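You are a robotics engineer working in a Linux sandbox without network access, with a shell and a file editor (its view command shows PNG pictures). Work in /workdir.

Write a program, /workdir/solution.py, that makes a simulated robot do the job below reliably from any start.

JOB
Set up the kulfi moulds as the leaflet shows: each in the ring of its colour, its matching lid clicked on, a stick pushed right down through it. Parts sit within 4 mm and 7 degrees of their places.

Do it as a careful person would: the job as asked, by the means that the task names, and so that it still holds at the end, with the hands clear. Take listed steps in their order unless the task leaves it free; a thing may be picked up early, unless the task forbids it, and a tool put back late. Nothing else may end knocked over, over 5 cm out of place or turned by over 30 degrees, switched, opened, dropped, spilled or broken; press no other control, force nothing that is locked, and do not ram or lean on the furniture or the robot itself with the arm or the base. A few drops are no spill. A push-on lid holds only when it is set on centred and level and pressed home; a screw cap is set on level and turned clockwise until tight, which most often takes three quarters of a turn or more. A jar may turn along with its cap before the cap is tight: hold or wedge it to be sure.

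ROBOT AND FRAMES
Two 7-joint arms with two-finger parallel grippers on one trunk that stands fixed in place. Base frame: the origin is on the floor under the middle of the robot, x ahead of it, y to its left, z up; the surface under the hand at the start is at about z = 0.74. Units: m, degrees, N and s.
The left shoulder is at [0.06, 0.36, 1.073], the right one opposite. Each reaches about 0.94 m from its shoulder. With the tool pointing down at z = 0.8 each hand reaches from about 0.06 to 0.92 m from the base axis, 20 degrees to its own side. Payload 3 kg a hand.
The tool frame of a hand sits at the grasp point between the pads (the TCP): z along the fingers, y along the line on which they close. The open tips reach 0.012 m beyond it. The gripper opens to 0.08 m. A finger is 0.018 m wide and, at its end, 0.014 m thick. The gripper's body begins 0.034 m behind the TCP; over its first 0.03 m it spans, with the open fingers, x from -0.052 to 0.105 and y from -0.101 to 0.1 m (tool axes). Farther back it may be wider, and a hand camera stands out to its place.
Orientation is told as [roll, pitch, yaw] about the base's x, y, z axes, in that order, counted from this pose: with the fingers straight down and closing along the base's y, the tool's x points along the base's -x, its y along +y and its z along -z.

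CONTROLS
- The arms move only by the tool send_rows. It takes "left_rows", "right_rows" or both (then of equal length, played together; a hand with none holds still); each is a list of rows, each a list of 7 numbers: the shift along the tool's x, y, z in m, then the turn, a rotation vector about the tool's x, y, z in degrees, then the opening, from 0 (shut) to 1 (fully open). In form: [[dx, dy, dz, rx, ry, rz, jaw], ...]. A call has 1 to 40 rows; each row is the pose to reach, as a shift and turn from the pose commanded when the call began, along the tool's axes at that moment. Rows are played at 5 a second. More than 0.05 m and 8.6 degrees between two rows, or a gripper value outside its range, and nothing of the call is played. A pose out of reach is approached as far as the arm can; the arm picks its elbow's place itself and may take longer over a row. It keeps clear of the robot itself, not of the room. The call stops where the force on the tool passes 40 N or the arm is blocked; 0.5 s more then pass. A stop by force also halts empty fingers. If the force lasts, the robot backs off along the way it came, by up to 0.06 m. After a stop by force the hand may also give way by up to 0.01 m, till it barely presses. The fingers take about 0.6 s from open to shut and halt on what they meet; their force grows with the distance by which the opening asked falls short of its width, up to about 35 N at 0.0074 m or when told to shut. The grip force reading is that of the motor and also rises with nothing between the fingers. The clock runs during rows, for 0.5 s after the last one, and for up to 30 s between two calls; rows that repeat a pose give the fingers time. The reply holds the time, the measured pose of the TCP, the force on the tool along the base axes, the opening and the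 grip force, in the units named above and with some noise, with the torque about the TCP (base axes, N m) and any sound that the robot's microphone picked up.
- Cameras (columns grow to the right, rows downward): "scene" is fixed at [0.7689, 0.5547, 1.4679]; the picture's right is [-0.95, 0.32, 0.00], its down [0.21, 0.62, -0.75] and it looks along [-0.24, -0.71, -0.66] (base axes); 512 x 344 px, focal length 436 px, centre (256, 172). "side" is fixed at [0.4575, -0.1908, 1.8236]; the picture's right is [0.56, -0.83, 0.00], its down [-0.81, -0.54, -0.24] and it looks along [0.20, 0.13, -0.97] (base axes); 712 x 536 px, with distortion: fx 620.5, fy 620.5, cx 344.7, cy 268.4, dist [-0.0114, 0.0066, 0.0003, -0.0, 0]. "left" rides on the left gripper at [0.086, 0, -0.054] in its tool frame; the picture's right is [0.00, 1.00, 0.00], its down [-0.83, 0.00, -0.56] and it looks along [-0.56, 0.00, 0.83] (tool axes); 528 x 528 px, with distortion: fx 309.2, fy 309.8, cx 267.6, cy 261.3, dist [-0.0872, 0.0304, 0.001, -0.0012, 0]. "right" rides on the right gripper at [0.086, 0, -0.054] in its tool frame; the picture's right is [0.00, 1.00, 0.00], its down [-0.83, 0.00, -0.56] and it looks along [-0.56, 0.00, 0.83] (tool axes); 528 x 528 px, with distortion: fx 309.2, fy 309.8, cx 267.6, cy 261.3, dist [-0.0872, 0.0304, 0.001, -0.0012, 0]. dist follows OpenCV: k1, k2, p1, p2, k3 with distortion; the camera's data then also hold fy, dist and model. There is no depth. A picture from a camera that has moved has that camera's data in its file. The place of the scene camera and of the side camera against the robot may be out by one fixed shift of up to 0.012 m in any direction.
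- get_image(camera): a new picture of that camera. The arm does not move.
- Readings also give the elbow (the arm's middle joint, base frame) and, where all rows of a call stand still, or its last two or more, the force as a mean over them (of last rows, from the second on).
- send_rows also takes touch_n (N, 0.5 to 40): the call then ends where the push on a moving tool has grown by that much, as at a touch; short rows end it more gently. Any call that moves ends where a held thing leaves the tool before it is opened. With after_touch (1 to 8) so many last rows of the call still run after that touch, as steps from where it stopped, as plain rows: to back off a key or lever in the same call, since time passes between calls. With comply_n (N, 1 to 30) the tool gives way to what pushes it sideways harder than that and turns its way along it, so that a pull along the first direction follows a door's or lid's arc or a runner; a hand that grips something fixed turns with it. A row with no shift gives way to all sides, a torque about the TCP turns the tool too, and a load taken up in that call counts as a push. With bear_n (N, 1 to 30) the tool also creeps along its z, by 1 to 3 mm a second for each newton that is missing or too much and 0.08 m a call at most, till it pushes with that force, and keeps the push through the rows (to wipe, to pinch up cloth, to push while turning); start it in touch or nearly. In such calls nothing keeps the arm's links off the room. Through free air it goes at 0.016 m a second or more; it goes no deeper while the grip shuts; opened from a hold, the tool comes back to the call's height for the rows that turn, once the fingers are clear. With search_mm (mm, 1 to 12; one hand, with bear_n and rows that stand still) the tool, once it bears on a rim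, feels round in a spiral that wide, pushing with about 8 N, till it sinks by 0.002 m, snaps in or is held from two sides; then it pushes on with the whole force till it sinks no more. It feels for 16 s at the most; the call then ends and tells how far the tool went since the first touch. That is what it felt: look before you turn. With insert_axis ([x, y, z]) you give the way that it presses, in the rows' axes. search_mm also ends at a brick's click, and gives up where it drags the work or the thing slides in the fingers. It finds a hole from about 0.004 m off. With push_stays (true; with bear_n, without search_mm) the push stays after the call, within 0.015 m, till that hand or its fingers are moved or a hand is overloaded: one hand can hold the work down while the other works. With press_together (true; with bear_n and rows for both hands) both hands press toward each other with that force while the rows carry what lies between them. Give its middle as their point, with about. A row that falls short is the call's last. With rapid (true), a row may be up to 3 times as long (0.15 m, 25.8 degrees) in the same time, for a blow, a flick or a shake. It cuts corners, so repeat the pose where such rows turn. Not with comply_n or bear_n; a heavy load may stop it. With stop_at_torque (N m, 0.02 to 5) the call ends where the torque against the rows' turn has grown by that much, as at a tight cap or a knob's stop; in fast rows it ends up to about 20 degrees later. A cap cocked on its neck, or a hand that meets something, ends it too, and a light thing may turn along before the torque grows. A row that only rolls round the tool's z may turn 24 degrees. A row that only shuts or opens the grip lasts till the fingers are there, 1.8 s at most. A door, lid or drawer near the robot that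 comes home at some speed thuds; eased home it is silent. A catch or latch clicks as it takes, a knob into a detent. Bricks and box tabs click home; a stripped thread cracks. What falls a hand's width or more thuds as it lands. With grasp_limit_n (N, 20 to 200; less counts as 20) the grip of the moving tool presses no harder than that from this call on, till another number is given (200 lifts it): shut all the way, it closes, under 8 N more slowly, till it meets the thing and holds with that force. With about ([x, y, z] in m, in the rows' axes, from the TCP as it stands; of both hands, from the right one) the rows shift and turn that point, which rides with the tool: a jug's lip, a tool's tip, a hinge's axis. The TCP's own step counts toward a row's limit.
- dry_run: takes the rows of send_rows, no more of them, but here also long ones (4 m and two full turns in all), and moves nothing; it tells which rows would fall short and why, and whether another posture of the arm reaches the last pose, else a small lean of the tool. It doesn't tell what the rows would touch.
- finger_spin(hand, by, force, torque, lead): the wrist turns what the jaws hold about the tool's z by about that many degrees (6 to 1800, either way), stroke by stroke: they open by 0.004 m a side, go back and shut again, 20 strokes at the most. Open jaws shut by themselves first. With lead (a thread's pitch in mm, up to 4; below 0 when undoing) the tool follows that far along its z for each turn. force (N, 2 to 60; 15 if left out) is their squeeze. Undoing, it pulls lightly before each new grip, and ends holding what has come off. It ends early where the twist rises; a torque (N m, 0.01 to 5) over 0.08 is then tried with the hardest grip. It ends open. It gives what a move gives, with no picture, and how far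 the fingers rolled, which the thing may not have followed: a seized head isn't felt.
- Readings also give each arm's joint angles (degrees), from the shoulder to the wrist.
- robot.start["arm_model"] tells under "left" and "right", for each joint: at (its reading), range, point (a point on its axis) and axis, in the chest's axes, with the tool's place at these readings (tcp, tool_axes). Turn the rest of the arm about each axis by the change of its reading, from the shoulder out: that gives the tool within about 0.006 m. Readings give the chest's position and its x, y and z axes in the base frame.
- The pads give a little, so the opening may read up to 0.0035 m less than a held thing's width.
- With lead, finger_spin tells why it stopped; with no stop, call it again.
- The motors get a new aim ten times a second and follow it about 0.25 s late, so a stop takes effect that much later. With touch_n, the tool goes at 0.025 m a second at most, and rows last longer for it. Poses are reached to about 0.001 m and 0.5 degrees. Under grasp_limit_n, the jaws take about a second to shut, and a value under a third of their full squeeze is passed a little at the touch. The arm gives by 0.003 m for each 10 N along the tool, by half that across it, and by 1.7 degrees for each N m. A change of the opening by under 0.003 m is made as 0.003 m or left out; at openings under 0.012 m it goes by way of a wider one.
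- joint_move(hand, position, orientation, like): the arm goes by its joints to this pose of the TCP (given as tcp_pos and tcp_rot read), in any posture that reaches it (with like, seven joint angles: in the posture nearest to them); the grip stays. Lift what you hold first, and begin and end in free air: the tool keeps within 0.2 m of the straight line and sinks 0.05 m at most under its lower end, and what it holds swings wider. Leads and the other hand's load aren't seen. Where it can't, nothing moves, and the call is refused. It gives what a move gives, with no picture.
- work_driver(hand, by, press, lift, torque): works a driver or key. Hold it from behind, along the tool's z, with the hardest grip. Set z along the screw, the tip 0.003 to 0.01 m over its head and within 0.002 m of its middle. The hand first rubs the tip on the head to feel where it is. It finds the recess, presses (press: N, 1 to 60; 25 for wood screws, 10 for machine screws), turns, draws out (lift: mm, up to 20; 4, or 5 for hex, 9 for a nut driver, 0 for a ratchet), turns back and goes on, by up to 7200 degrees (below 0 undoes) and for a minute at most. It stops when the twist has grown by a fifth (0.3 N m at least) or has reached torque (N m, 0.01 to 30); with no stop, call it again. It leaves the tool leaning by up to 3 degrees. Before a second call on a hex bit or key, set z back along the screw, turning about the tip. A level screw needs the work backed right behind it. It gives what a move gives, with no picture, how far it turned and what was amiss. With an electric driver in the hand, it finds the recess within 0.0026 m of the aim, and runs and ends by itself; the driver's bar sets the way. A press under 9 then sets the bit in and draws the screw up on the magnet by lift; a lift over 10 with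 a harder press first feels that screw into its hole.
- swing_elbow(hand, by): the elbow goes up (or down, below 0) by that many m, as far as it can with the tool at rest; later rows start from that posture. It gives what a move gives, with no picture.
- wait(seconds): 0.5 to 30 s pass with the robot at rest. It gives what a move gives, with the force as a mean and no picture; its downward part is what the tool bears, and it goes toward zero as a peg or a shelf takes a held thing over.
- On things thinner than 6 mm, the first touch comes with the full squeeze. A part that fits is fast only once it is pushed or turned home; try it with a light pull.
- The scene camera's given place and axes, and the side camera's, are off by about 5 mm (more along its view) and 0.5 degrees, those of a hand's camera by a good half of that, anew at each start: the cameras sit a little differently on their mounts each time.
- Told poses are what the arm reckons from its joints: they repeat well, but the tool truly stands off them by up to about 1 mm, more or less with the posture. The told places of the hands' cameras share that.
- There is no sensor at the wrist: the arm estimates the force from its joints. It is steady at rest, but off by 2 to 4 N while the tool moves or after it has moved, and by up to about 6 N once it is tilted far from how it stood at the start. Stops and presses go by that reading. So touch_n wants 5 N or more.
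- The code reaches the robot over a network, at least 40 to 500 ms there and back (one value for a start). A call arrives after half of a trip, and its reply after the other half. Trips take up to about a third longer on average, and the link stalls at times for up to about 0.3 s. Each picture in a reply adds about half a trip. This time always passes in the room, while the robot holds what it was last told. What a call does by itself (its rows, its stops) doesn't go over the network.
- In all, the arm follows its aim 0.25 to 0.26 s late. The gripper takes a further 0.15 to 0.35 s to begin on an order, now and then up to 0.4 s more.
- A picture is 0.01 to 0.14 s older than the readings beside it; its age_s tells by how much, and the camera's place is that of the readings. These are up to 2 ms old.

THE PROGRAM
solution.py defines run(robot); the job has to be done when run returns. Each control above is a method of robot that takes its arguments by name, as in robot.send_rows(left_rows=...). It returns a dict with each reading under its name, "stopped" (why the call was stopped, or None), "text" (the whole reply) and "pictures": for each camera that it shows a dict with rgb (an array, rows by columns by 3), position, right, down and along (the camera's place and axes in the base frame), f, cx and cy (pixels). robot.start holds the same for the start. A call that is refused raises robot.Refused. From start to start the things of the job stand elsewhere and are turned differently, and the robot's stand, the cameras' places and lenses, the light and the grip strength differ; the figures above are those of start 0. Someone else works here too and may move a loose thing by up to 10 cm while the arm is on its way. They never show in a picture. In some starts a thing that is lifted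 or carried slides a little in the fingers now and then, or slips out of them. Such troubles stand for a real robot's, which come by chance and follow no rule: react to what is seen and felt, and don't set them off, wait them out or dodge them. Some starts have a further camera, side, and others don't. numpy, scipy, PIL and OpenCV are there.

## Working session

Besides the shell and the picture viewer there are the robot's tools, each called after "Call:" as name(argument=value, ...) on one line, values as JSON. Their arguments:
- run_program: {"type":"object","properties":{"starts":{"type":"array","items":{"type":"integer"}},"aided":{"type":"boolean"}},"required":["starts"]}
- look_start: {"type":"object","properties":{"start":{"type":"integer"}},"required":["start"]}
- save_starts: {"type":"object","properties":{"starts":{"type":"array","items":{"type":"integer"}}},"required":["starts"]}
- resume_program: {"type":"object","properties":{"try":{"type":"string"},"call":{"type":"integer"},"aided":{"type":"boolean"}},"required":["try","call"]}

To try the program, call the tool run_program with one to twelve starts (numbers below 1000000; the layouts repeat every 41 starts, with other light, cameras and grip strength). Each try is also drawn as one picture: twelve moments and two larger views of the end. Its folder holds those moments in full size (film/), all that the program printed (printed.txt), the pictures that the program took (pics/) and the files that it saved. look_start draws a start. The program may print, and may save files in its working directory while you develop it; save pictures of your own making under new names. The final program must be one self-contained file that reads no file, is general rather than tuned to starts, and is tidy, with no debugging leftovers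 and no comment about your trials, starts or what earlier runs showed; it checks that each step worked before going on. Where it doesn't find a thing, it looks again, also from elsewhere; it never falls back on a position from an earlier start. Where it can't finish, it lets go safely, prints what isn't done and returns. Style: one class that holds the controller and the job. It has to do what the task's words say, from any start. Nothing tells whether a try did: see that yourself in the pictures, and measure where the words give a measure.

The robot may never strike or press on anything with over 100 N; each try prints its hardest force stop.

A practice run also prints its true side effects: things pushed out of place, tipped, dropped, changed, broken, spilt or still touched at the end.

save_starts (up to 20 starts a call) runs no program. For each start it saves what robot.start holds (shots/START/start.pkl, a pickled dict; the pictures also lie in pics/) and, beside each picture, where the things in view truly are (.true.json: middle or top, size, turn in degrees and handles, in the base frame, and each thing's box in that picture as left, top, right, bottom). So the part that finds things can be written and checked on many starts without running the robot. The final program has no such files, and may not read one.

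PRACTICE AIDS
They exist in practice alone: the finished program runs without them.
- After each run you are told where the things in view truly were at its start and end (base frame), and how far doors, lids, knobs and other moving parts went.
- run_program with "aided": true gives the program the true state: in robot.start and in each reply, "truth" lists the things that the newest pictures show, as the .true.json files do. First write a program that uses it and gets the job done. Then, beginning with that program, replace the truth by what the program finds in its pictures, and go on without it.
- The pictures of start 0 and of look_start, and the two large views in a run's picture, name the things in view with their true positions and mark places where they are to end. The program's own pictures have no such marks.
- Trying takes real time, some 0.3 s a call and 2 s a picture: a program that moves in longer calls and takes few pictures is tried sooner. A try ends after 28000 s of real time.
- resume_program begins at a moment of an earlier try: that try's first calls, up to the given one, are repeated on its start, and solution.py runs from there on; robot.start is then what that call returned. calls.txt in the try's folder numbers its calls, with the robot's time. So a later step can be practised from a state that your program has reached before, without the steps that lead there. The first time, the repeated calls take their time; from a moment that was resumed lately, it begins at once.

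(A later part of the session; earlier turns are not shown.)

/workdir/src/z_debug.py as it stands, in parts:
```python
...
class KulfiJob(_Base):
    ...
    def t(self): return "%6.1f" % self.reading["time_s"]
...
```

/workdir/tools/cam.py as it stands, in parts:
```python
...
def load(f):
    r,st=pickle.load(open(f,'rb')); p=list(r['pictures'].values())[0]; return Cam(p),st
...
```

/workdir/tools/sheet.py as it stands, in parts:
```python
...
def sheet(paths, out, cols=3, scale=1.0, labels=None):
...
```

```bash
        self.lower_to_touch(hand, part, mouth - 0.010)
        if part.foot[2] > mouth - 0.002:
            return False
        for _ in range(12):
            height, force = part.foot[2], self.push(hand)
            stopped = self.shift(hand, -np.clip(height - seat, 0.003, 0.045) * UP, step=0.004)
            stalled = height - part.foot[2] < 0.0008 and self.push(hand) > force + 2.0
            if stopped or self.push(hand) - slack > 32.0 or stalled and part.foot[2] < seat + 0.003:
                break
        down = part.foot[2] < seat + 0.003
        self.unload(hand, slack)
        return down

    def unload(self, hand, slack):
        """Eases off till the tool barely presses."""
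        for _ in range(4):
            excess = self.push(hand) - slack - 2.0
            if excess < 2.0:
                return
            self.shift(hand, ARM_GIVE * excess * UP, step=0.004)

    def install(self, hand, part):
        """Sets the held part in its place, lets go, and looks whether it stays."""
        shape = SHAPES[part.kind]
        offset = self.line_up(hand, part)
        if np.linalg.norm(offset) > 0.0004:
            self.shift(hand, offset)
        home = {"mould": self.seat_mould, "lid": self.click_lid, "stick": self.push_stick}[part.kind](hand, part)
        if not home:
            self.shift(hand, (self.entry(part)[2] + 0.012 - part.foot[2]) * UP)
            raise RuntimeError("it did not go home")
        self.release(hand, shape.release)
        self.shift(hand, 0.07 * UP, step=0.015)
        part.foot, part.axis, part.state = self.seat(part), UP, "set"
        if not self.sits([self.look(hand)], part):
            part.state = "lost"
            raise RuntimeError("it does not sit in its place")

    def sits(self, views, part):
        """Whether the views show a part in its place; if so, notes its exact pose."""
        fitted = self.fit_seated(views, part)
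        middle = fitted.foot + (fitted.axis - UP) * SHAPES[part.kind].length / 2.0
        if fitted.support < 0.3 or np.linalg.norm(middle - self.seat(part)) > 0.004 or lean(fitted.axis) > 7.0:
            return False
        part.foot, part.axis = fitted.foot, fitted.axis
        return True

    # ---------------------------------------------------------------- the job

    def holder_of(self, part):
        return next(hand for hand in HANDS if self.arms[hand].held is part)

    def set_up(self, part):
        """Takes a part to its place, trying anew after a setback."""
        for _ in range(ATTEMPTS):
            try:
                if part.state != "held":
                    self.fetch(part)
                self.install(self.holder_of(part), part)
                return
            except (RuntimeError, self.robot.Refused) as setback:
                print(f"Setback with the {part.name}: {setback}")
        raise RuntimeError(f"the {part.name} could not be set")

    def run(self):
        try:
            self.survey()
            for part in self.parts:
                self.set_up(part)
        except (RuntimeError, self.robot.Refused) as failure:
            print(f"Stopped: {failure}")
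        for hand in HANDS:
            if not self.arms[hand].parked:
                self.park(hand)
        missing = [part.name for part in self.parts if part.state != "set"]
        print("Not done: " + ", ".join(missing) if missing or not self.parts else "All six moulds are set up.")


def run(robot):
    KulfiJob(robot).run()
E
python3 - <<'E'
import re
p='src/a_head.py'; s=open(p).read()
a=s.index('# pieces: convex'); b=s.index('# Hue range')
s=s[:a]+'''# pieces: convex solids of revolution as (radius, height) profiles; mouth: the opening's edge;
# seat: the foot's height in the rack; width, overlap, squeeze: the grip on the top end;
# opening, release: the fingers' opening for taking and for letting go; hover: the foot's height
# over its opening for the first look, and rise: the hand's way down from there.
SHAPES = {
    "mould": SimpleNamespace(
        pieces=[[(0.0145, 0.0), (0.022, 0.066), (0.022, 0.075)]], mouth=(0.0205, 0.075),
        radius=0.022, length=0.075, seat=PLATE - 0.043, width=0.043, overlap=0.020, squeeze=20,
        opening=0.064, release=0.056, hover=0.045, rise=0.09),
    "lid": SimpleNamespace(
        pieces=[[(0.025, 0.0), (0.025, 0.0105), (0.024, 0.0118)], [(0.007, 0.0118), (0.007, 0.0253)]],
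        mouth=(0.005, 0.0253),
        radius=0.025, length=0.0253, seat=PLATE + 0.0228, width=0.014, overlap=0.0115, squeeze=200,
        opening=0.036, release=0.030, hover=0.065, rise=0.075),
    "stick": SimpleNamespace(
        pieces=[[(0.0025, 0.0), (0.0025, 0.125)]], mouth=None,
        radius=0.0025, length=0.125, seat=PLATE - 0.040, width=0.005, overlap=0.024, squeeze=200,
        opening=0.022, release=0.020, hover=0.045, rise=0.135),
}
HOLDER_HEIGHT = 0.025

FULL_OPENING = 0.08
ARM_GIVE = 0.0005
SPARE_REACH = 0.007
TRAVEL_GAP = 0.018
HOVER = 0.10
YAWS = np.arange(-240.0, 241.0, 10.0)
TILTS = (0.0, 7.0, -7.0, 14.0, -14.0, 21.0, -21.0, 28.0, -28.0)
SEARCH_OFFSETS = [(0.13, 0.0), (0.07, 0.24), (0.07, -0.24), (-0.12, 0.15), (-0.12, -0.15), (0.0, 0.48), (0.0, -0.48)]
ATTEMPTS = 5

'''+s[b:]
a=s.index('def column_gaps'); b=s.index('def project')
s=s[:a]+'''def column_offsets(points, columns):
    """How far each point lies beside and above each of some rounded upright boxes.

    A column is [x, y, yaw, half length, half width, corner radius, top].
    """
    x, y, yaw, half_length, half_width, radius, top = np.array(columns).T
    dx, dy = points[:, 0, None] - x, points[:, 1, None] - y
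    cos, sin = np.cos(np.radians(yaw)), np.sin(np.radians(yaw))
    beside = np.hypot(np.maximum(np.abs(dx * cos + dy * sin) - half_length, 0.0),
                      np.maximum(np.abs(dy * cos - dx * sin) - half_width, 0.0)) - radius
    return beside, points[:, 2, None] - top


'''+s[b:]
s=s.replace('import itertools\n','import functools\nimport itertools\n').replace('def hand_points(opening):','@functools.lru_cache(maxsize=16)\ndef hand_points(opening):')
open(p,'w').write(s)
p='src/b_see.py'; s=open(p).read()
s=s.replace("""        self.holder = None
""","""        self.fixtures = []
        self.holder_yaw = 0.0
""")
s=s.replace("""        position, axes = self.measured(hand)
        return SimpleNamespace(
            shoulder""","""        return SimpleNamespace(
            shoulder""")
s=s.replace("""            aim=(position, axes), yaw=0.0, opening=0.08, held=None,
""","""            yaw=0.0, opening=FULL_OPENING, squeeze=200, parked=False, held=None, grip=None,
""")
s=s.replace('''    def seat(self, kind, colour):
        """Where the foot of a part belongs."""
        return np.append(self.ring_centres(self.rack)[self.order.index(colour), :2], SHAPES[kind].seat)
''','''    def seat(self, part):
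        """Where the foot of a part belongs."""
        return np.append(self.ring_centres(self.rack)[part.ring, :2], SHAPES[part.kind].seat)
''')
s=s.replace('''            ring = circle(np.append(self.seat("mould", part.colour)[:2], PLATE), UP, RING_RADIUS + 0.002)''','''            ring = circle(self.ring_centres(self.rack)[part.ring], UP, RING_RADIUS + 0.002)''')
s=s.replace('''        view.position, view.axes = self.true_camera(view, arm.camera_error)
        corners''','''        view.position, view.axes = self.true_camera(view, arm.camera_error)
        if arm.held:
            self.carry_along(hand, view.tcp, view.tool)
        corners''')
s=s.replace('''        inside = painted(view, solids)
        grow = int(np.clip(0.12 * np.sqrt(inside.sum()), 3, 9))
        return inside, painted(view, solids, grow) - painted(view, solids, 1)
''','''        grow = int(np.clip(0.12 * np.sqrt(painted(view, solids).sum()), 3, 9))
        return painted(view, matt_points(part)), painted(view, solids, grow) - painted(view, solids, 1)
''')
s=s.replace('''        hull = cv2.convexHull(project(view, np.vstack(solid_points(part.kind, part.foot, part.axis, 12)))
                              .astype(np.float32))
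''','''        hull = cv2.convexHull(project(view, np.vstack(matt_points(part))).astype(np.float32))
''')
s=s.replace('''    def locate(self, views, part):
        """Seeks a loose mould or lid in some views; where it is found, notes its pose."""''','''    def locate(self, views, part, near=np.inf):
        """Seeks a loose mould or lid in some views; where it is found, notes its pose."""''')
s=s.replace('''                rates = np.array(''','''                if near < np.inf and np.linalg.norm(guess.foot - part.foot) > near:
                    continue
                rates = np.array(''')
s=s.replace('''        return fill - 1.5 * spill, min''','''        top = shown * painted(view, [circle(part.foot + SHAPES[part.kind].length * part.axis, part.axis, 0.016)])
        shade = np.median(view.value[top > 0]) if top.any() else 0.55
        doubt = np.clip(2.0 * (shade - 0.55) * (1.0 if part.kind == "mould" else -1.0), 0.0, 0.4)
        return fill - 1.5 * spill - doubt, min''')
s=s.replace('''            hidden=hidden)
''','''            value=value / np.median(value[wood] if wood.sum() > 1000 else value), hidden=hidden)
''')
s=s.replace('''        red, green, blue = cv2.split(image)
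''','''        wood = (hue > 24) & (hue < 38) & (saturation > 0.3) & (saturation < 0.6)
        red, green, blue = cv2.split(image)
''')
open(p,'w').write(s)
p='src/a_head.py'; s=open(p).read()
s=s.replace('''def finger_boxes(opening):''','''def matt_points(part):
    """Like solid_points, but without a mould's lower wall, which mirrors the board."""
    if part.kind != "mould":
        return solid_points(part.kind, part.foot, part.axis, 24)
    return [np.vstack([circle(part.foot + height * part.axis, part.axis, radius, 24)
                       for radius, height in ((0.020, 0.05), (0.022, 0.075))])]


def finger_boxes(opening):''')
open(p,'w').write(s)
E
cat > src/z_debug.py <<'E'


# ======================================================================= development wrapper
import pickle as _pickle, time as _time, traceback as _tb
_Base = KulfiJob
def _r(v, n=4): return np.round(np.asarray(v, float), n).tolist()
class KulfiJob(_Base):
    _n = 0; _truth = None
    def t(self): return "%6.1f" % self.reading["time_s"]
    def send(self, hand, rows, **options):
        try:
            return super().send(hand, rows, **options)
        finally:
            r = self.reading
            held = self.arms[hand].held
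            print(self.t(), " send", hand[0], len(rows), _r(self.pose(hand)[:3]), _r(self.pose(hand)[3:], 1), "F", r[hand + "_contact_force"], "w", r[hand + "_grip_width"], r[hand + "_grasp_force"],
                  "q", _r(r[hand + "_joint angles"], 0), ("foot %s" % _r(held.foot)) if held else "", options.get("touch_n", ""), ("STOP " + r["stopped"][:110]) if r["stopped"] else "", ("HEARD " + r["heard"]) if "heard" in r else "")
    def look(self, camera):
        reply = self.robot.get_image(camera=camera)
        self._truth = reply.get("truth")
        self._n += 1
        state = dict(camera=camera, picture=reply["pictures"][camera], truth=self._truth, reading={k: v for k, v in self.reading.items() if k not in ("pictures", "truth")},
                     job={k: v for k, v in vars(self).items() if k not in ("robot", "reading", "_truth")})
        _pickle.dump(state, open("look_%03d.pkl" % self._n, "wb"))
        print(self.t(), " look", self._n, camera)
        return self.make_view(camera, reply["pictures"][camera])
    def err(self, part):
        if not self._truth or part.foot is None: return ""
        name = {"mould": part.colour + " mould", "lid": part.colour + " mould lid", "stick": "bamboo stick"}[part.kind]
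        mid = part.foot + part.axis * SHAPES[part.kind].length / 2
        c = [t for t in self._truth if t["name"] == name]
        if not c: return "(no truth)"
        t = min(c, key=lambda t: np.linalg.norm(mid - t["centre"]))
        return "err %s true tilt %s" % (_r((mid - t["centre"]) * 1000, 1), t["tilt"])
    def calibrate(self, hand):
        v = super().calibrate(hand); e = self.arms[hand].camera_error
        print("CALIB", hand, _r(e[:3] * 1000, 2), _r(np.degrees(e[3:]), 2), "rack", _r(self.rack)); return v
    def survey(self):
        try: super().survey()
        finally:
            for p in self.parts: print("SURVEY", p.name, p.state, None if p.foot is None else _r(p.foot), self.err(p))
    def plan(self, part):
        t = _time.time(); hand, pose = super().plan(part)
        print("PLAN", part.name, hand, _r(pose), "%.1fs" % (_time.time() - t)); return hand, pose
    def sight(self, hand, part):
        before = {p.name: (p.state, p.foot) for p in self.parts}
        ok = super().sight(hand, part)
        print("SIGHT", part.name, ok, part.state, _r(part.foot), self.err(part))
        for p in self.parts:
            s, f = before[p.name]
            if s != p.state or (f is not None and np.linalg.norm(f - p.foot) > 0.006):
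                print("  CHANGED", p.name, s, "->", p.state, None if f is None else _r(f), None if p.foot is None else _r(p.foot), self.err(p))
        return ok
    def fit_part(self, views, part, *a, **k):
        f = _Base.fit_part(views, part, *a, **k); self._support = f.support; return f
    def feel_grip(self, hand, view):
        arm = self.arms[hand]; g = arm.grip
        try: super().feel_grip(hand, view)
        finally:
            pitch = lambda a: np.degrees(np.arctan2(-a[0], -a[2]))
            print("GRIP", arm.held.name, "support %.2f" % self._support, "dfoot", _r((arm.grip[0] - g[0]) * 1000, 1), "dpitch %.1f" % (pitch(arm.grip[1]) - pitch(g[1])), "lean %.1f" % lean(arm.held.axis), self.err(arm.held))
    def sight_entry(self, view, part):
        e = self.entry(part)
        try: super().sight_entry(view, part)
        finally:
            b = self.beneath(part)
            print("ENTRY", part.name, _r(self.entry(part)), "moved", _r((self.entry(part) - e) * 1000, 1), ("support %.2f " % self._support + self.err(b)) if b else "")
    def sits(self, views, part):
        ok = super().sits(views, part)
        print("SITS", part.name, ok, "support %.2f" % self._support, _r((part.foot - self.seat(part)) * 1000, 1), "lean %.1f" % lean(part.axis), self.err(part)); return ok
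E
cat > tools/build.sh <<'E'
#!/bin/bash
cd /workdir
cat src/a_head.py src/b_see.py src/c_move.py src/d_job.py > clean.py
if [ "$1" = clean ]; then cp clean.py solution.py; else cat clean.py src/z_debug.py > solution.py; fi
python3 -m pyflakes clean.py 2>/dev/null; python3 -c "import ast;ast.parse(open('solution.py').read())"; wc -l clean.py
E
chmod +x tools/build.sh; tools/build.sh
cat > tools/tplan.py <<'E'
import sys,pickle,json,time
exec(open('clean.py').read())
L=pickle.load(open('tools/layouts.pkl','rb'))
order=['green','yellow','red','purple','pink','blue']
for s in range(0,40,int(sys.argv[1])):
    st=pickle.load(open(f'shots/{s}/start.pkl','rb')); job=KulfiJob(SimpleNamespace(start=st)); l=L[s]
    job.rack=l['rack']; job.order=order
    S=sorted(l['sticks'].tolist(),key=lambda p:p[1])
    job.parts=[SimpleNamespace(name=f"{c} ring's {k}",kind=k,ring=r,colour='bamboo' if k=='stick' else c,state='lost',foot=None,axis=UP) for k in SHAPES for r,c in enumerate(order)]
    for p in job.parts:
        if p.kind!='stick':
            xy=l['parts'][f'{p.colour} {p.kind}']
            if xy is not None and (p.kind=='mould' or xy[1]<job.rack[1]-0.13): p.foot=np.r_[xy,BOARD]; p.state='loose'
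    job.spot_sticks=lambda v:[SimpleNamespace(foot=np.r_[xy,BOARD],axis=UP) for xy in S]
    job.note_sticks([])
    line=f'{s} '; t=time.time()
    for p in job.parts:
        if p.state=='loose':
            try:
                h,pose=job.plan(p)
                grip=(tool_axes(pose).T@(p.foot-pose[:3]),tool_axes(pose).T@p.axis)
                c,y=job.best_placing(h,p,grip,job.seat(p),pose[3])
                line+='%s%d/%d/%d(%.0f) '%(h[0],pose[3],y,pose[4],c+job.grasp_cost(h,p,pose))
                for k in HANDS: job.arms[k].parked=k!=h
                job.arms[h].yaw=y
            except RuntimeError: line+='NONE '
        p.foot=job.seat(p); p.state='set'
        if p.ring==5: line+='| '
    print(line,'%.0fs'%(time.time()-t),flush=True)
E
python3 tools/tplan.py 2
```

```text
1154 clean.py
0 r30/10/7(3) r30/40/0(2) l-50/-50/28(4) r70/20/0(2) r40/40/0(2) l-20/-40/14(2) | r0/10/0(2) r-40/-40/0(2) r-10/40/0(2) r-10/10/0(2) r0/40/14(2) r40/40/0(2) | r40/10/0(2) r40/20/0(2) r40/30/7(2) r40/20/7(2) r40/20/7(3) r40/30/14(2) |  7s
2 l-10/-40/7(2) l-30/-40/0(2) l-40/-40/0(2) l-30/-40/0(2) l-20/-40/0(2) l-20/-40/0(2) | r100/20/0(3) r0/40/0(2) r0/40/0(2) r0/20/0(2) r40/40/0(2) | r40/20/0(2) r40/30/0(2) r40/30/0(2) r40/20/0(2) r40/30/0(3) r40/30/7(2) |  5s
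4 l0/-30/0(2) l-50/-40/0(2) l-20/-40/0(2) l-10/-40/0(2) l-10/-40/0(2) l-10/-40/0(2) | r-30/20/0(2) r-30/40/7(6) r10/40/0(2) r10/20/0(2) r10/40/0(2) r50/40/0(2) | r40/30/7(2) r40/30/14(2) r40/40/14(3) r40/30/21(3) l-50/-40/14(3) l-20/-30/14(1) |  5s
6 l0/-30/0(2) l-20/-40/0(2) l-90/-40/0(4) l-30/-30/0(2) l0/-40/0(2) l-10/-40/0(2) | r80/30/0(2) r-30/40/0(3) r20/40/0(2) r20/30/0(2) r10/40/0(2) r30/40/0(2) | r40/30/0(2) r40/40/7(2) r40/40/7(3) l-40/-40/0(2) l-40/-30/0(2) l-20/-20/0(1) |  5s
8 l-10/-40/21(2) l-30/-40/7(2) l-50/-50/28(2) l-20/-40/7(2) l-20/-40/0(2) l-20/-40/7(2) | r60/20/0(2) r10/40/0(2) r0/40/0(2) r-10/10/0(2) r0/40/0(2) r40/40/0(2) | r40/20/0(2) r40/20/7(2) r40/30/7(2) r40/20/14(2) r30/30/14(2) r40/40/21(2) |  6s
10 l-30/-40/7(3) l-20/-40/0(2) l-30/-40/7(2) l-30/-40/0(2) l-10/-40/0(2) l-10/-40/7(2) | r90/20/0(3) r-60/40/0(6) r0/40/0(2) r0/20/0(2) r0/40/0(2) r40/40/0(2) | r40/20/7(2) r40/30/7(2) r40/30/14(2) r40/20/14(3) r50/50/21(3) l-20/-30/14(2) |  6s
12 l20/-40/7(3) l-20/-40/0(2) l-20/-40/0(2) l-20/-40/0(2) l-10/-40/0(2) l-10/-40/7(3) | r60/20/0(2) r50/50/0(2) r10/40/0(2) r0/40/0(2) r50/40/0(2) | r40/20/7(2) r40/30/7(2) r40/30/14(2) r40/20/14(3) r50/50/21(3) l-20/-30/14(2) |  5s
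14 l0/-30/0(2) l-40/-40/0(2) l-10/-40/0(2) l-10/-30/0(2) l-10/-40/0(2) l0/-40/0(2) | r60/30/0(2) r40/40/0(2) r20/40/0(2) r10/30/0(2) r10/40/0(2) r50/40/0(2) | r40/30/0(2) r40/40/7(2) r40/40/7(3) l-40/-40/0(2) l-40/-30/0(2) l-20/-20/0(1) |  5s
16 l0/-30/0(2) l-20/-40/0(2) l-50/-40/0(2) l-60/-40/0(2) l-10/-40/0(2) l-10/-40/0(2) | r80/30/0(2) r0/40/0(2) r10/40/0(2) r10/40/0(2) r30/40/0(2) | r40/30/0(2) r40/40/7(2) r40/40/7(3) l-40/-40/0(2) l-40/-30/0(2) l-20/-20/0(1) |  5s
18 l30/-30/0(2) l-20/-40/0(2) l10/-40/0(2) l-20/-40/0(2) l-10/-40/0(2) l-10/-40/0(2) | r10/20/0(1) r-20/40/0(2) r10/40/0(2) r0/30/0(2) r0/40/0(2) r30/40/0(2) | r40/30/0(2) r40/30/0(2) r40/40/7(2) r40/30/7(2) l-40/-40/0(2) l-20/-30/0(1) |  5s
20 l0/-30/0(2) l-20/-40/0(2) l-20/-40/0(2) l-10/-30/0(2) l-10/-40/0(2) l0/-40/0(2) | r60/30/0(2) r10/40/0(2) r20/40/0(2) r10/30/0(2) r10/40/0(2) r40/40/0(2) | r40/30/0(2) r40/40/7(2) r40/40/7(3) l-40/-40/0(2) l-40/-30/0(2) l-20/-20/0(1) |  5s
22 l0/-30/0(2) l-10/-40/0(2) l-10/-40/0(2) l-10/-30/0(2) l0/-40/0(2) l-10/-40/0(2) | r50/30/0(2) r-20/40/0(2) r20/40/0(2) r10/40/0(2) r30/40/0(2) | r40/30/0(2) r40/40/7(2) r40/40/7(3) l-40/-40/0(2) l-40/-30/0(2) l-20/-20/0(1) |  5s
24 l-20/-40/28(4) r40/40/0(2) l-40/-50/28(3) r30/20/0(2) r40/40/0(2) l-20/-40/7(2) | r70/10/0(2) r-40/-40/0(2) r-10/40/0(2) r0/10/0(2) r40/40/0(2) | r40/10/0(2) r40/20/0(2) r40/30/7(2) r40/20/7(2) r40/20/7(3) r40/30/14(2) |  5s
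26 l0/-30/0(2) l10/-40/0(2) l-20/-40/0(2) l-10/-30/0(2) l-10/-40/0(2) l-10/-40/0(2) | r60/30/0(2) r10/40/0(2) r10/40/0(2) r10/20/0(2) r0/40/7(2) r40/40/0(2) | r40/30/7(2) r40/30/14(2) r40/40/14(3) r40/30/21(3) l-50/-40/14(3) l-20/-30/14(1) |  5s
28 l0/-30/0(2) l-20/-40/0(2) l-50/-40/0(2) l-70/-40/0(2) l0/-40/0(2) l-10/-40/0(2) | r50/30/0(2) r-70/40/0(3) r20/40/0(2) r10/30/0(2) r10/40/0(2) r30/40/0(2) | r40/30/0(2) r40/40/7(2) r40/40/7(3) l-40/-40/0(2) l-40/-30/0(2) l-20/-20/0(1) |  5s
30 l0/-30/0(2) l-40/-40/0(2) l-40/-40/0(2) l-20/-30/0(2) l-10/-40/0(2) l-10/-40/0(2) | r90/30/0(3) r40/50/14(2) r10/40/0(2) r10/20/0(2) r0/40/0(2) r50/40/0(2) | r40/30/7(2) r40/30/14(2) r40/40/14(3) r40/30/21(3) l-50/-40/14(3) l-20/-30/14(1) |  5s
32 l-10/-40/0(2) l-30/-40/0(2) l-30/-40/0(2) l-40/-40/0(2) l-20/-40/0(2) l-10/-40/0(2) | r60/20/0(2) r-50/40/0(5) r0/40/0(2) r0/20/0(2) r0/40/0(2) r10/40/0(2) | r40/20/0(2) r40/30/0(2) r40/30/0(2) r40/30/7(2) r40/30/7(2) l-20/-30/0(2) |  5s
34 l10/-40/21(2) l-30/-40/7(2) l-30/-40/7(2) r30/20/0(2) l-20/-40/0(2) l-10/-40/7(2) | r70/20/0(2) r-70/40/0(4) r0/40/0(2) r0/10/0(2) r0/40/0(2) r30/40/0(2) | r40/20/0(2) r40/20/7(2) r40/30/7(2) r40/20/14(2) r30/30/14(2) r40/40/21(2) |  6s
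36 l0/-30/0(2) l20/-40/0(2) l-40/-40/7(2) l-20/-30/0(2) l-10/-40/0(2) l-10/-40/0(2) | r60/30/0(2) r20/40/0(3) r10/40/0(2) r10/20/0(2) r0/40/0(2) r60/40/0(2) | r40/30/7(3) r40/30/14(2) r40/40/14(3) r40/30/21(3) l-50/-40/14(3) l-20/-30/14(1) |  5s
38 l-50/-40/0(2) l-30/-40/0(2) l-10/-40/0(2) l-10/-30/0(2) l-10/-40/0(2) l0/-40/0(2) | r70/30/0(2) r60/50/0(2) r20/40/0(2) r10/30/0(2) r60/40/0(2) | r40/30/0(2) r40/40/7(2) r40/40/7(3) l-40/-40/0(2) l-40/-30/0(2) l-20/-20/0(1) |  5s
```

Call:
run_program(starts=[0], aided=true)

```text
start 0: the program ran to its end; ended at 386 s after 200 calls; force stops 0; side effects: none; picture: runs/006_start0/film.png
truly, at the start (base frame, m): red mould middle [0.843, 0.001, 0.786], turned 79.0 degrees; bamboo stick middle [0.816, -0.06, 0.811], turned -90.0 degrees; yellow mould middle [0.616, 0.03, 0.786], turned -90.0 degrees; bamboo stick middle [0.816, -0.1, 0.811], turned -90.0 degrees; green mould middle [0.741, 0.068, 0.786], turned -20.0 degrees; bamboo stick middle [0.816, -0.14, 0.811], turned -90.0 degrees; blue mould middle [0.833, 0.107, 0.786], turned 21.0 degrees; bamboo stick middle [0.816, -0.18, 0.811], turned -90.0 degrees; pink mould middle [0.572, 0.163, 0.786], turned -26.0 degrees; bamboo stick middle [0.816, -0.22, 0.811], turned -90.0 degrees; purple mould middle [0.696, -0.012, 0.786], turned -76.0 degrees; bamboo stick middle [0.816, -0.26, 0.811], turned -90.0 degrees; red mould lid middle [0.607, -0.423, 0.761], turned -147.0 degrees; yellow mould lid middle [0.796, -0.35, 0.761], turned -90.0 degrees; green mould lid middle [0.696, -0.397, 0.761], turned -75.0 degrees; blue mould lid middle [0.616, -0.35, 0.761], turned -90.0 degrees
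truly, at the end (base frame, m): red mould middle [0.843, 0.001, 0.786], turned 79.0 degrees; bamboo stick middle [0.816, -0.06, 0.811], turned -90.0 degrees; yellow mould middle [0.616, 0.03, 0.786], turned -90.0 degrees; bamboo stick middle [0.816, -0.1, 0.811], turned -90.0 degrees; green mould middle [0.65, 0.094, 0.768], turned -52.0 degrees; bamboo stick middle [0.816, -0.14, 0.811], turned -90.0 degrees; blue mould middle [0.833, 0.107, 0.786], turned 21.0 degrees; bamboo stick middle [0.816, -0.18, 0.811], turned -90.0 degrees; pink mould middle [0.572, 0.163, 0.786], turned -26.0 degrees; bamboo stick middle [0.816, -0.22, 0.811], turned -90.0 degrees; purple mould middle [0.696, -0.012, 0.786], turned -76.0 degrees; bamboo stick middle [0.816, -0.26, 0.811], turned -90.0 degrees; red mould lid middle [0.607, -0.423, 0.761], turned -147.0 degrees; yellow mould lid middle [0.796, -0.35, 0.761], turned -90.0 degrees; green mould lid middle [0.696, -0.397, 0.761], turned -75.0 degrees; blue mould lid middle [0.616, -0.35, 0.761], turned -90.0 degrees

 340.1  look 82 right
 344.0  send r 14 [0.775, -0.1895, 1.0483] [-19.8, -11.9] F [-0.7, -1.3, 0.5] w 0.08 0.0 q [12.0, 50.0, 0.0, 44.0, 6.0, 96.0, 32.0]    
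 344.0  look 83 right
 347.4  send r 11 [0.7635, -0.1438, 1.0498] [50.1, -11.7] F [-0.9, -0.7, 1.2] w 0.08 0.2 q [16.0, 51.0, 5.0, 43.0, -10.0, 97.0, -30.0]    
 347.4  look 84 right
 351.9  send r 16 [0.3999, -0.4509, 1.0504] [0.2, -0.2] F [-1.1, 0.4, 1.3] w 0.08 0.1 q [-7.0, -34.0, -8.0, 154.0, -5.0, 60.0, -11.0]    
 355.0  send l 12 [0.7001, 0.2932, 1.0484] [-38.8, -12.2] F [-0.6, -0.4, 0.3] w 0.08 0.0 q [144.0, -39.0, -120.0, 84.0, -36.0, 88.0, -12.0]    
 355.0  look 85 left
 358.4  send l 11 [0.7029, 0.3432, 1.0498] [31.5, -11.9] F [0.7, -0.1, -1.0] w 0.08 0.0 q [140.0, -34.0, -128.0, 86.0, -19.0, 82.0, 45.0]    
 358.4  look 86 left
 362.1  send l 12 [0.4005, 0.451, 1.0488] [-0.1, 0.1] F [0.2, -0.2, -1.1] w 0.08 0.0 q [126.0, 42.0, -143.0, 153.0, 26.0, 65.0, -37.0]    
 364.5  send r 8 [0.585, -0.3315, 1.0497] [-29.5, -12.0] F [-1.0, -0.4, 0.0] w 0.08 0.2 q [-2.0, 3.0, 3.0, 116.0, 6.0, 71.0, 28.0]    
 364.5  look 87 right
 367.8  send r 11 [0.5785, -0.2809, 1.049] [41.1, -12.2] F [-0.7, -0.5, 0.1] w 0.08 0.2 q [2.0, 3.0, 8.0, 116.0, -7.0, 71.0, -27.0]    
 367.8  look 88 right
 371.4  send r 12 [0.7704, -0.427, 1.0486] [-38.4, -12.1] F [-1.1, -0.4, 0.4] w 0.08 0.1 q [-5.0, 42.0, -4.0, 59.0, 8.0, 90.0, 30.0]    
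 371.4  look 89 right
 374.7  send r 11 [0.7726, -0.3766, 1.0498] [31.8, -11.8] F [-1.4, -0.7, 0.5] w 0.08 0.0 q [-2.0, 41.0, 4.0, 60.0, -8.0, 90.0, -30.0]    
 374.7  look 90 right
 378.9  send r 14 [0.6873, -0.6774, 1.0504] [-59.9, -11.7] F [-1.9, -0.6, 0.3] w 0.08 0.1 q [-21.0, 38.0, -12.0, 65.0, 13.0, 88.0, 27.0]    
 378.9  look 91 right
 382.2  send r 11 [0.7088, -0.6317, 1.0478] [10.4, -11.9] F [-1.2, -1.3, -0.6] w 0.08 0.0 q [-19.0, 38.0, -4.0, 65.0, -4.0, 87.0, -32.0]    
 382.2  look 92 right
Setback with the green ring's mould: it was not found
Stopped: the green ring's mould could not be set
 386.0  send r 13 [0.4008, -0.4488, 1.052] [-0.2, -0.3] F [-1.3, 0.2, 0.0] w 0.08 0.1 q [-14.0, -34.0, -0.0, 154.0, -0.0, 60.0, -14.0]    
Not done: green ring's mould, yellow ring's mould, red ring's mould, purple ring's mould, pink ring's mould, blue ring's mould, green ring's lid, yellow ring's lid, red ring's lid, purple ring's lid, pink ring's lid, blue ring's lid, green ring's stick, yellow ring's stick, red ring's stick, purple ring's stick, pink ring's stick, blue ring's stick
```

```bash
cd /workdir; head -90 runs/006_start0/printed.txt | cut -c1-250
```

```text
   3.3  send l 12 [0.3997, 0.4499, 1.0496] [0.1, 0.0] F [1.1, 0.5, 0.0] w 0.08 0.1 q [-4.0, -35.0, -10.0, 155.0, -7.0, 60.0, -9.0]    
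   7.4  send r 17 [0.6577, -0.1465, 0.9388] [118.1, -0.0] F [-0.4, 0.3, 0.8] w 0.08 0.0 q [12.0, 24.0, 8.0, 107.0, -4.0, 50.0, -96.0]    
   7.4  look 1 right
  11.0  send r 12 [0.6678, -0.1598, 0.9788] [38.2, 0.0] F [-1.2, 0.3, -0.3] w 0.08 0.1 q [20.0, 21.0, -2.0, 104.0, 1.0, 55.0, -21.0]    
  11.0  look 2 right
  14.6  send r 12 [0.6787, -0.1724, 0.9388] [-41.7, -0.1] F [0.7, -1.1, 1.5] w 0.08 0.0 q [31.0, 26.0, -15.0, 104.0, 9.0, 51.0, 53.0]    
  14.6  look 3 right
CALIB right [-0.31, -1.06, 1.41] [-0.1, 0.32, 0.01] rack [0.666, -0.1598, -0.104]
  18.0  send r 11 [0.7916, -0.2024, 0.9989] [29.8, 0.0] F [-0.4, -1.5, -0.7] w 0.08 0.1 q [14.0, 41.0, -4.0, 68.0, 2.0, 71.0, -19.0]    
  18.0  look 4 right
  20.9  send r 8 [0.7798, -0.3997, 1.0498] [0.3, -11.9] F [-1.5, -0.2, 1.2] w 0.08 0.0 q [2.0, 47.0, -10.0, 49.0, 6.0, 96.0, -6.0]    
  20.9  look 5 right
  24.6  send r 13 [0.4002, -0.4487, 1.0504] [-0.1, -0.2] F [1.1, 0.4, -0.4] w 0.08 0.0 q [2.0, -35.0, -16.0, 154.0, -10.0, 61.0, -6.0]    
  29.2  send l 19 [0.6288, -0.1118, 0.9504] [-127.1, -0.1] F [-0.4, 1.1, -0.2] w 0.08 0.0 q [31.0, 42.0, 13.0, 75.0, -10.0, 64.0, -83.0]    
  30.6  send l 3 [0.6533, -0.1701, 0.9384] [-140.6, -0.1] F [-0.4, 1.3, -1.4] w 0.08 0.1 q [36.0, 60.0, 14.0, 45.0, -13.0, 76.0, -95.0]    
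  30.6  look 6 left
  34.1  send l 12 [0.6605, -0.1558, 0.9797] [-60.7, 0.1] F [0.1, 1.1, -0.6] w 0.08 0.1 q [39.0, 57.0, 4.0, 43.0, -4.0, 79.0, -19.0]    
  34.1  look 7 left
  37.6  send l 12 [0.6733, -0.1476, 0.9387] [19.2, -0.1] F [0.3, 1.4, -0.4] w 0.08 0.0 q [42.0, 61.0, -6.0, 43.0, 5.0, 77.0, 57.0]    
  37.6  look 8 left
CALIB left [-0.54, 0.29, 2.05] [0.04, 0.26, 0.11] rack [0.6657, -0.1596, 0.094]
  40.5  send l 8 [0.7196, -0.0699, 0.9988] [-29.8, -0.2] F [-0.4, 0.4, -1.1] w 0.08 0.0 q [33.0, 56.0, 0.0, 43.0, 0.0, 82.0, 3.0]    
  40.5  look 9 left
  43.0  send l 7 [0.7419, 0.0949, 1.0485] [-0.2, -11.8] F [0.6, -0.7, 0.5] w 0.08 0.0 q [21.0, 50.0, -3.0, 44.0, 6.0, 97.0, 19.0]    
  43.0  look 10 left
SURVEY green ring's mould loose [0.7404, 0.0687, 0.7491] err [-0.6, 0.7, 0.6] true tilt 0
SURVEY yellow ring's mould loose [0.6154, 0.0305, 0.749] err [-0.6, 0.5, 0.5] true tilt 0
SURVEY red ring's mould loose [0.8436, 0.0017, 0.7491] err [0.6, 0.7, 0.6] true tilt 0
SURVEY purple ring's mould loose [0.6957, -0.0117, 0.749] err [-0.3, 0.3, 0.5] true tilt 0
SURVEY pink ring's mould loose [0.5704, 0.1637, 0.749] err [-1.6, 0.7, 0.5] true tilt 0
SURVEY blue ring's mould loose [0.8332, 0.1083, 0.7493] err [0.2, 1.3, 0.8] true tilt 0
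SURVEY green ring's lid loose [0.6963, -0.3974, 0.7493] err [0.3, -0.4, 1.0] true tilt 0
SURVEY yellow ring's lid loose [0.7963, -0.3504, 0.7492] err [0.3, -0.4, 0.8] true tilt 0
SURVEY red ring's lid loose [0.6064, -0.4228, 0.7489] err [-0.6, 0.2, 0.6] true tilt 0
SURVEY purple ring's lid loose [0.7163, -0.4838, 0.7491] (no truth)
SURVEY pink ring's lid loose [0.8531, -0.4569, 0.7491] (no truth)
SURVEY blue ring's lid loose [0.6155, -0.3496, 0.7491] err [-0.5, 0.4, 0.7] true tilt 0
SURVEY green ring's stick loose [0.8162, -0.26, 0.749] err [0.3, 0.0, 0.5] true tilt 0
SURVEY yellow ring's stick loose [0.8161, -0.2198, 0.749] err [0.1, 0.1, 0.5] true tilt 0
SURVEY red ring's stick loose [0.8162, -0.1798, 0.749] err [0.1, 0.2, 0.5] true tilt 0
SURVEY purple ring's stick loose [0.8165, -0.1399, 0.749] err [0.5, 0.2, 0.5] true tilt 0
SURVEY pink ring's stick loose [0.8165, -0.0997, 0.749] err [0.5, 0.3, 0.5] true tilt 0
SURVEY blue ring's stick loose [0.8163, -0.0592, 0.749] err [0.4, 0.7, 0.5] true tilt 0
PLAN green ring's mould right [0.7404, 0.0687, 0.8171, 30.0, 7.0] 0.5s
  50.6  send l 17 [0.3988, 0.4499, 1.0508] [0.0, 0.0] F [0.8, 0.3, -1.4] w 0.08 0.1 q [8.0, -37.0, -21.0, 154.0, -15.0, 61.0, -2.0]    
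  55.6  send r 21 [0.7407, 0.0679, 0.9155] [29.7, 6.8] F [-0.7, 0.1, -0.5] w 0.064 0.1 q [29.0, 55.0, 5.0, 58.0, -5.0, 60.0, 4.0]    
  55.6  look 11 right
SIGHT green ring's mould True loose [0.7409, 0.068, 0.749] err [-0.1, -0.0, 0.5] true tilt 0
  57.9  send r 5 [0.7409, 0.067, 0.8508] [30.2, 7.1] F [-0.5, -1.0, -0.2] w 0.064 0.0 q [29.0, 60.0, 5.0, 59.0, -5.0, 54.0, 4.0]    
  57.9  look 12 right
SIGHT green ring's mould False lost [0.7409, 0.068, 0.749] err [90.9, -26.0, 18.5] true tilt 84
  CHANGED green ring's mould loose -> lost [0.7409, 0.068, 0.749] [0.7409, 0.068, 0.749] err [90.9, -26.0, 18.5] true tilt 84
  59.5  send r 2 [0.7408, 0.0672, 0.8559] [30.2, 7.1] F [-0.1, 0.3, 0.2] w 0.08 0.1 q [29.0, 60.0, 5.0, 59.0, -5.0, 54.0, 4.0]    
  62.5  send r 11 [0.696, 0.0124, 1.0498] [-3.0, -12.2] F [-1.3, -1.0, 0.6] w 0.08 0.0 q [27.0, 52.0, 3.0, 41.0, 4.0, 97.0, 32.0]    
  62.5  look 13 right
  65.8  send r 11 [0.6705, 0.0499, 1.0485] [67.5, -12.0] F [-0.6, 0.9, 0.4] w 0.08 0.1 q [32.0, 51.0, 9.0, 43.0, -12.0, 97.0, -30.0]    
  65.8  look 14 right
  69.2  send r 11 [0.6881, 0.0225, 1.0488] [-2.3, -12.0] F [-0.4, 0.1, 0.5] w 0.08 0.1 q [28.0, 51.0, 4.0, 43.0, 4.0, 96.0, 33.0]    
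  69.2  look 15 right
  72.6  send r 11 [0.6637, 0.0606, 1.0492] [68.2, -11.8] F [0.1, -0.4, 1.2] w 0.08 0.0 q [33.0, 51.0, 9.0, 43.0, -13.0, 97.0, -30.0]    
  72.6  look 16 right
  75.8  send r 10 [0.5897, -0.0093, 1.0495] [0.8, -11.9] F [-1.1, 0.5, 0.0] w 0.08 0.0 q [29.0, 23.0, 4.0, 89.0, 5.0, 79.0, 30.0]    
  75.8  look 17 right
  79.1  send r 11 [0.5603, 0.0317, 1.0492] [71.0, -12.4] F [-0.3, -0.2, 0.4] w 0.08 0.0 q [30.0, 23.0, 12.0, 88.0, -11.0, 80.0, -26.0]    
  79.1  look 18 right
  83.1  send r 14 [0.7752, -0.1892, 1.0487] [-19.9, -12.2] F [-0.5, -1.0, 0.5] w 0.08 0.1 q [12.0, 51.0, -2.0, 42.0, 8.0, 97.0, 31.0]    
  83.1  look 19 right
  86.5  send r 11 [0.7641, -0.1446, 1.0481] [50.3, -11.7] F [-0.4, 0.2, 1.4] w 0.08 0.0 q [17.0, 50.0, 3.0, 44.0, -9.0, 96.0, -31.0]    
  86.5  look 20 right
  90.9  send r 16 [0.3993, -0.4489, 1.0507] [-0.2, -0.1] F [-0.9, 1.9, 0.8] w 0.08 0.0 q [-3.0, -35.0, -11.0, 155.0, -8.0, 60.0, -8.0]    
  94.1  send l 12 [0.7004, 0.2939, 1.0503] [-38.5, -12.0] F [-0.6, 0.2, -0.1] w 0.08 0.0 q [20.0, 25.0, -16.0, 86.0, 0.0, 80.0, -33.0]    
  94.1  look 21 left
  97.4  send l 11 [0.703, 0.3435, 1.0496] [31.0, -11.9] F [-0.4, -0.5, -0.8] w 0.08 0.0 q [20.0, 26.0, -26.0, 86.0, 17.0, 81.0, 23.0]    
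  97.4  look 22 left
 101.0  send l 12 [0.4, 0.4495, 1.0497] [0.1, 0.1] F [0.7, 1.0, 0.3] w 0.08 0.0 q [15.0, -39.0, -28.0, 154.0, -20.0, 62.0, 2.0]    
 103.4  send r 8 [0.5835, -0.3313, 1.05] [-29.0, -12.0] F [-1.3, 1.1, -0.5] w 0.08 0.0 q [2.0, 3.0, -2.0, 116.0, 7.0, 71.0, 27.0]    
 103.4  look 23 right
 106.7  send r 11 [0.5791, -0.2813, 1.0491] [40.9, -12.2] F [-2.2, -0.4, 0.6] w 0.08 0.2 q [6.0, 3.0, 4.0, 116.0, -7.0, 72.0, -28.0]    
 106.7  look 24 right
 110.3  send r 12 [0.7703, -0.4264, 1.0498] [-38.4, -11.7] F [-1.5, 0.0, 0.8] w 0.08 0.0 q [-3.0, 41.0, -7.0, 60.0, 11.0, 90.0, 29.0]    
 110.3  look 25 right
 113.7  send r 11 [0.7727, -0.3765, 1.0493] [31.9, -12.2] F [0.5, 1.2, 0.6] w 0.08 0.0 q [0.0, 41.0, 1.0, 59.0, -7.0, 90.0, -31.0]    
 113.7  look 26 right
 117.8  send r 14 [0.6867, -0.6774, 1.0499] [-59.9, -11.7] F [-1.1, -0.9, 0.6] w 0.08 0.1 q [-19.0, 38.0, -15.0, 65.0, 15.0, 88.0, 26.0]    
 117.8  look 27 right
 121.4  send r 11 [0.7087, -0.6318, 1.0484] [10.2, -12.2] F [-1.0, 0.2, 0.8] w 0.08 0.1 q [-17.0, 39.0, -6.0, 64.0, -2.0, 88.0, -32.0]    
 121.4  look 28 right
Setback with the green ring's mould: it was not found
 127.2  send r 23 [0.6945, 0.0131, 1.0473] [-2.8, -12.1] F [-0.4, 0.2, 0.2] w 0.08 0.0 q [26.0, 51.0, 5.0, 42.0, 2.0, 97.0, 33.0]    
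 127.2  look 29 right
```

View /workdir/runs/006_start0/film.png

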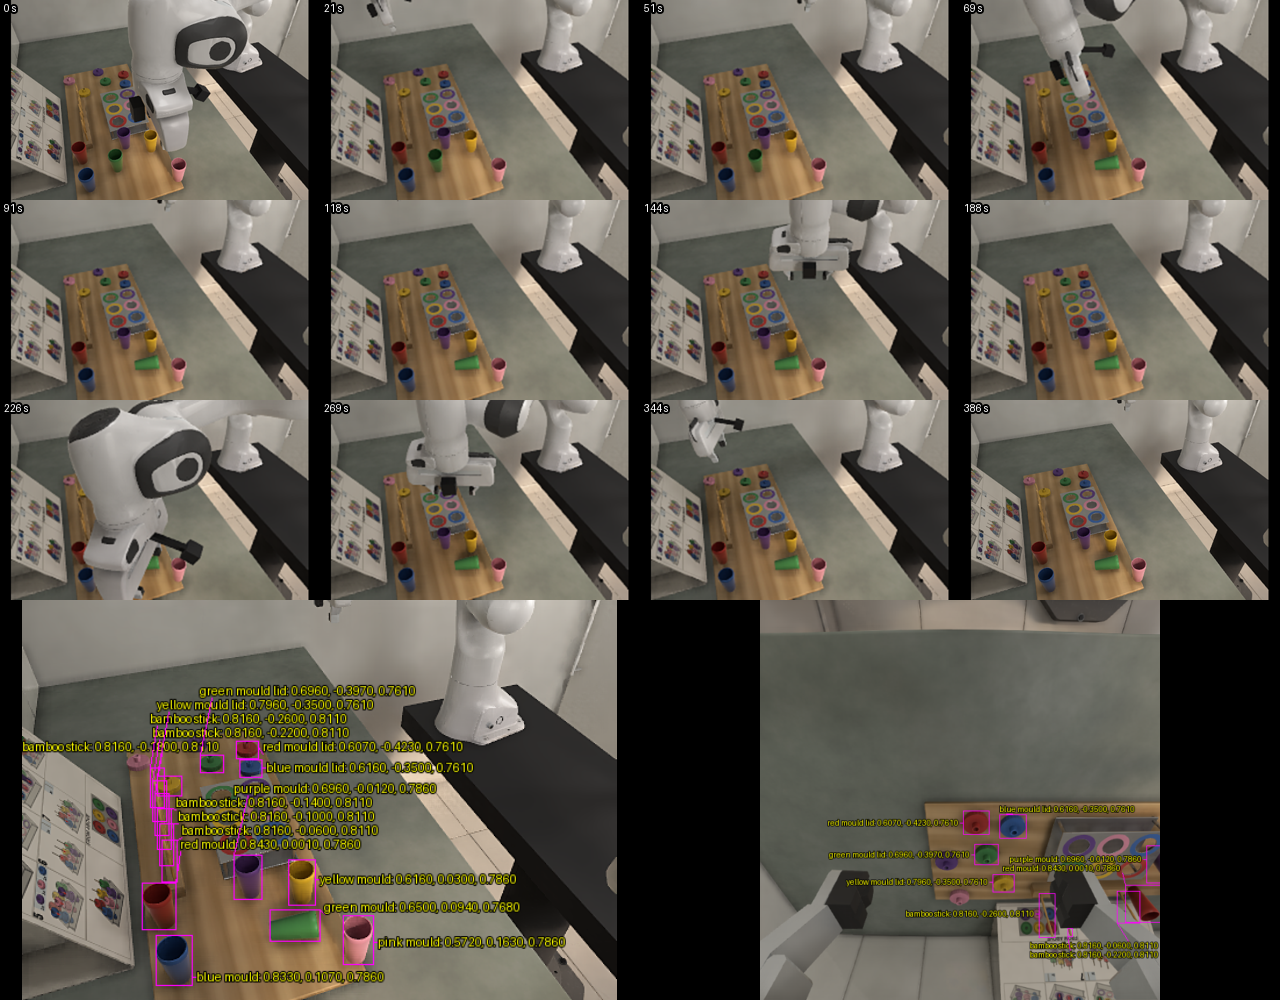

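```bash
cd /workdir; cat > tools/looks.py <<'E'
import sys,pickle,cv2,numpy as np
sys.path.insert(0,'tools'); from sheet import sheet
run=sys.argv[1]; ns=[int(a) for a in sys.argv[4:]]
ims=[cv2.cvtColor(pickle.load(open(f'runs/{run}/look_{n:03d}.pkl','rb'))['picture']['rgb'],cv2.COLOR_RGB2BGR) for n in ns]
sheet(ims,'view/looks.png',int(sys.argv[2]),float(sys.argv[3]),[f'{run} {n}' for n in ns])
E
python3 tools/looks.py 006_start0 3 1 4 9 10 11 12 13; python3 - <<'E'
import pickle
for n in (11,12,13,14):
    d=pickle.load(open(f'/workdir/runs/006_start0/look_{n:03d}.pkl','rb'))
    print([t for t in d['truth'] if t['name']=='green mould'])
E
grep -n HEARD runs/006_start0/printed.txt | head
```

```text
[{'name': 'green mould', 'centre': [0.741, 0.068, 0.786], 'size': [0.044, 0.044, 0.075], 'yaw': -20.0, 'tilt': 0, 'foot_top_z': [0.749, 0.824]}]
[{'name': 'green mould', 'centre': [0.65, 0.094, 0.768], 'size': [0.044, 0.044, 0.075], 'yaw': -52.0, 'tilt': 84, 'foot_top_z': [0.741, 0.795]}]
[{'name': 'green mould', 'centre': [0.65, 0.094, 0.768], 'size': [0.044, 0.044, 0.075], 'yaw': -52.0, 'tilt': 84, 'foot_top_z': [0.741, 0.795]}]
[{'name': 'green mould', 'centre': [0.65, 0.094, 0.768], 'size': [0.044, 0.044, 0.075], 'yaw': -52.0, 'tilt': 84, 'foot_top_z': [0.741, 0.795]}]
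```

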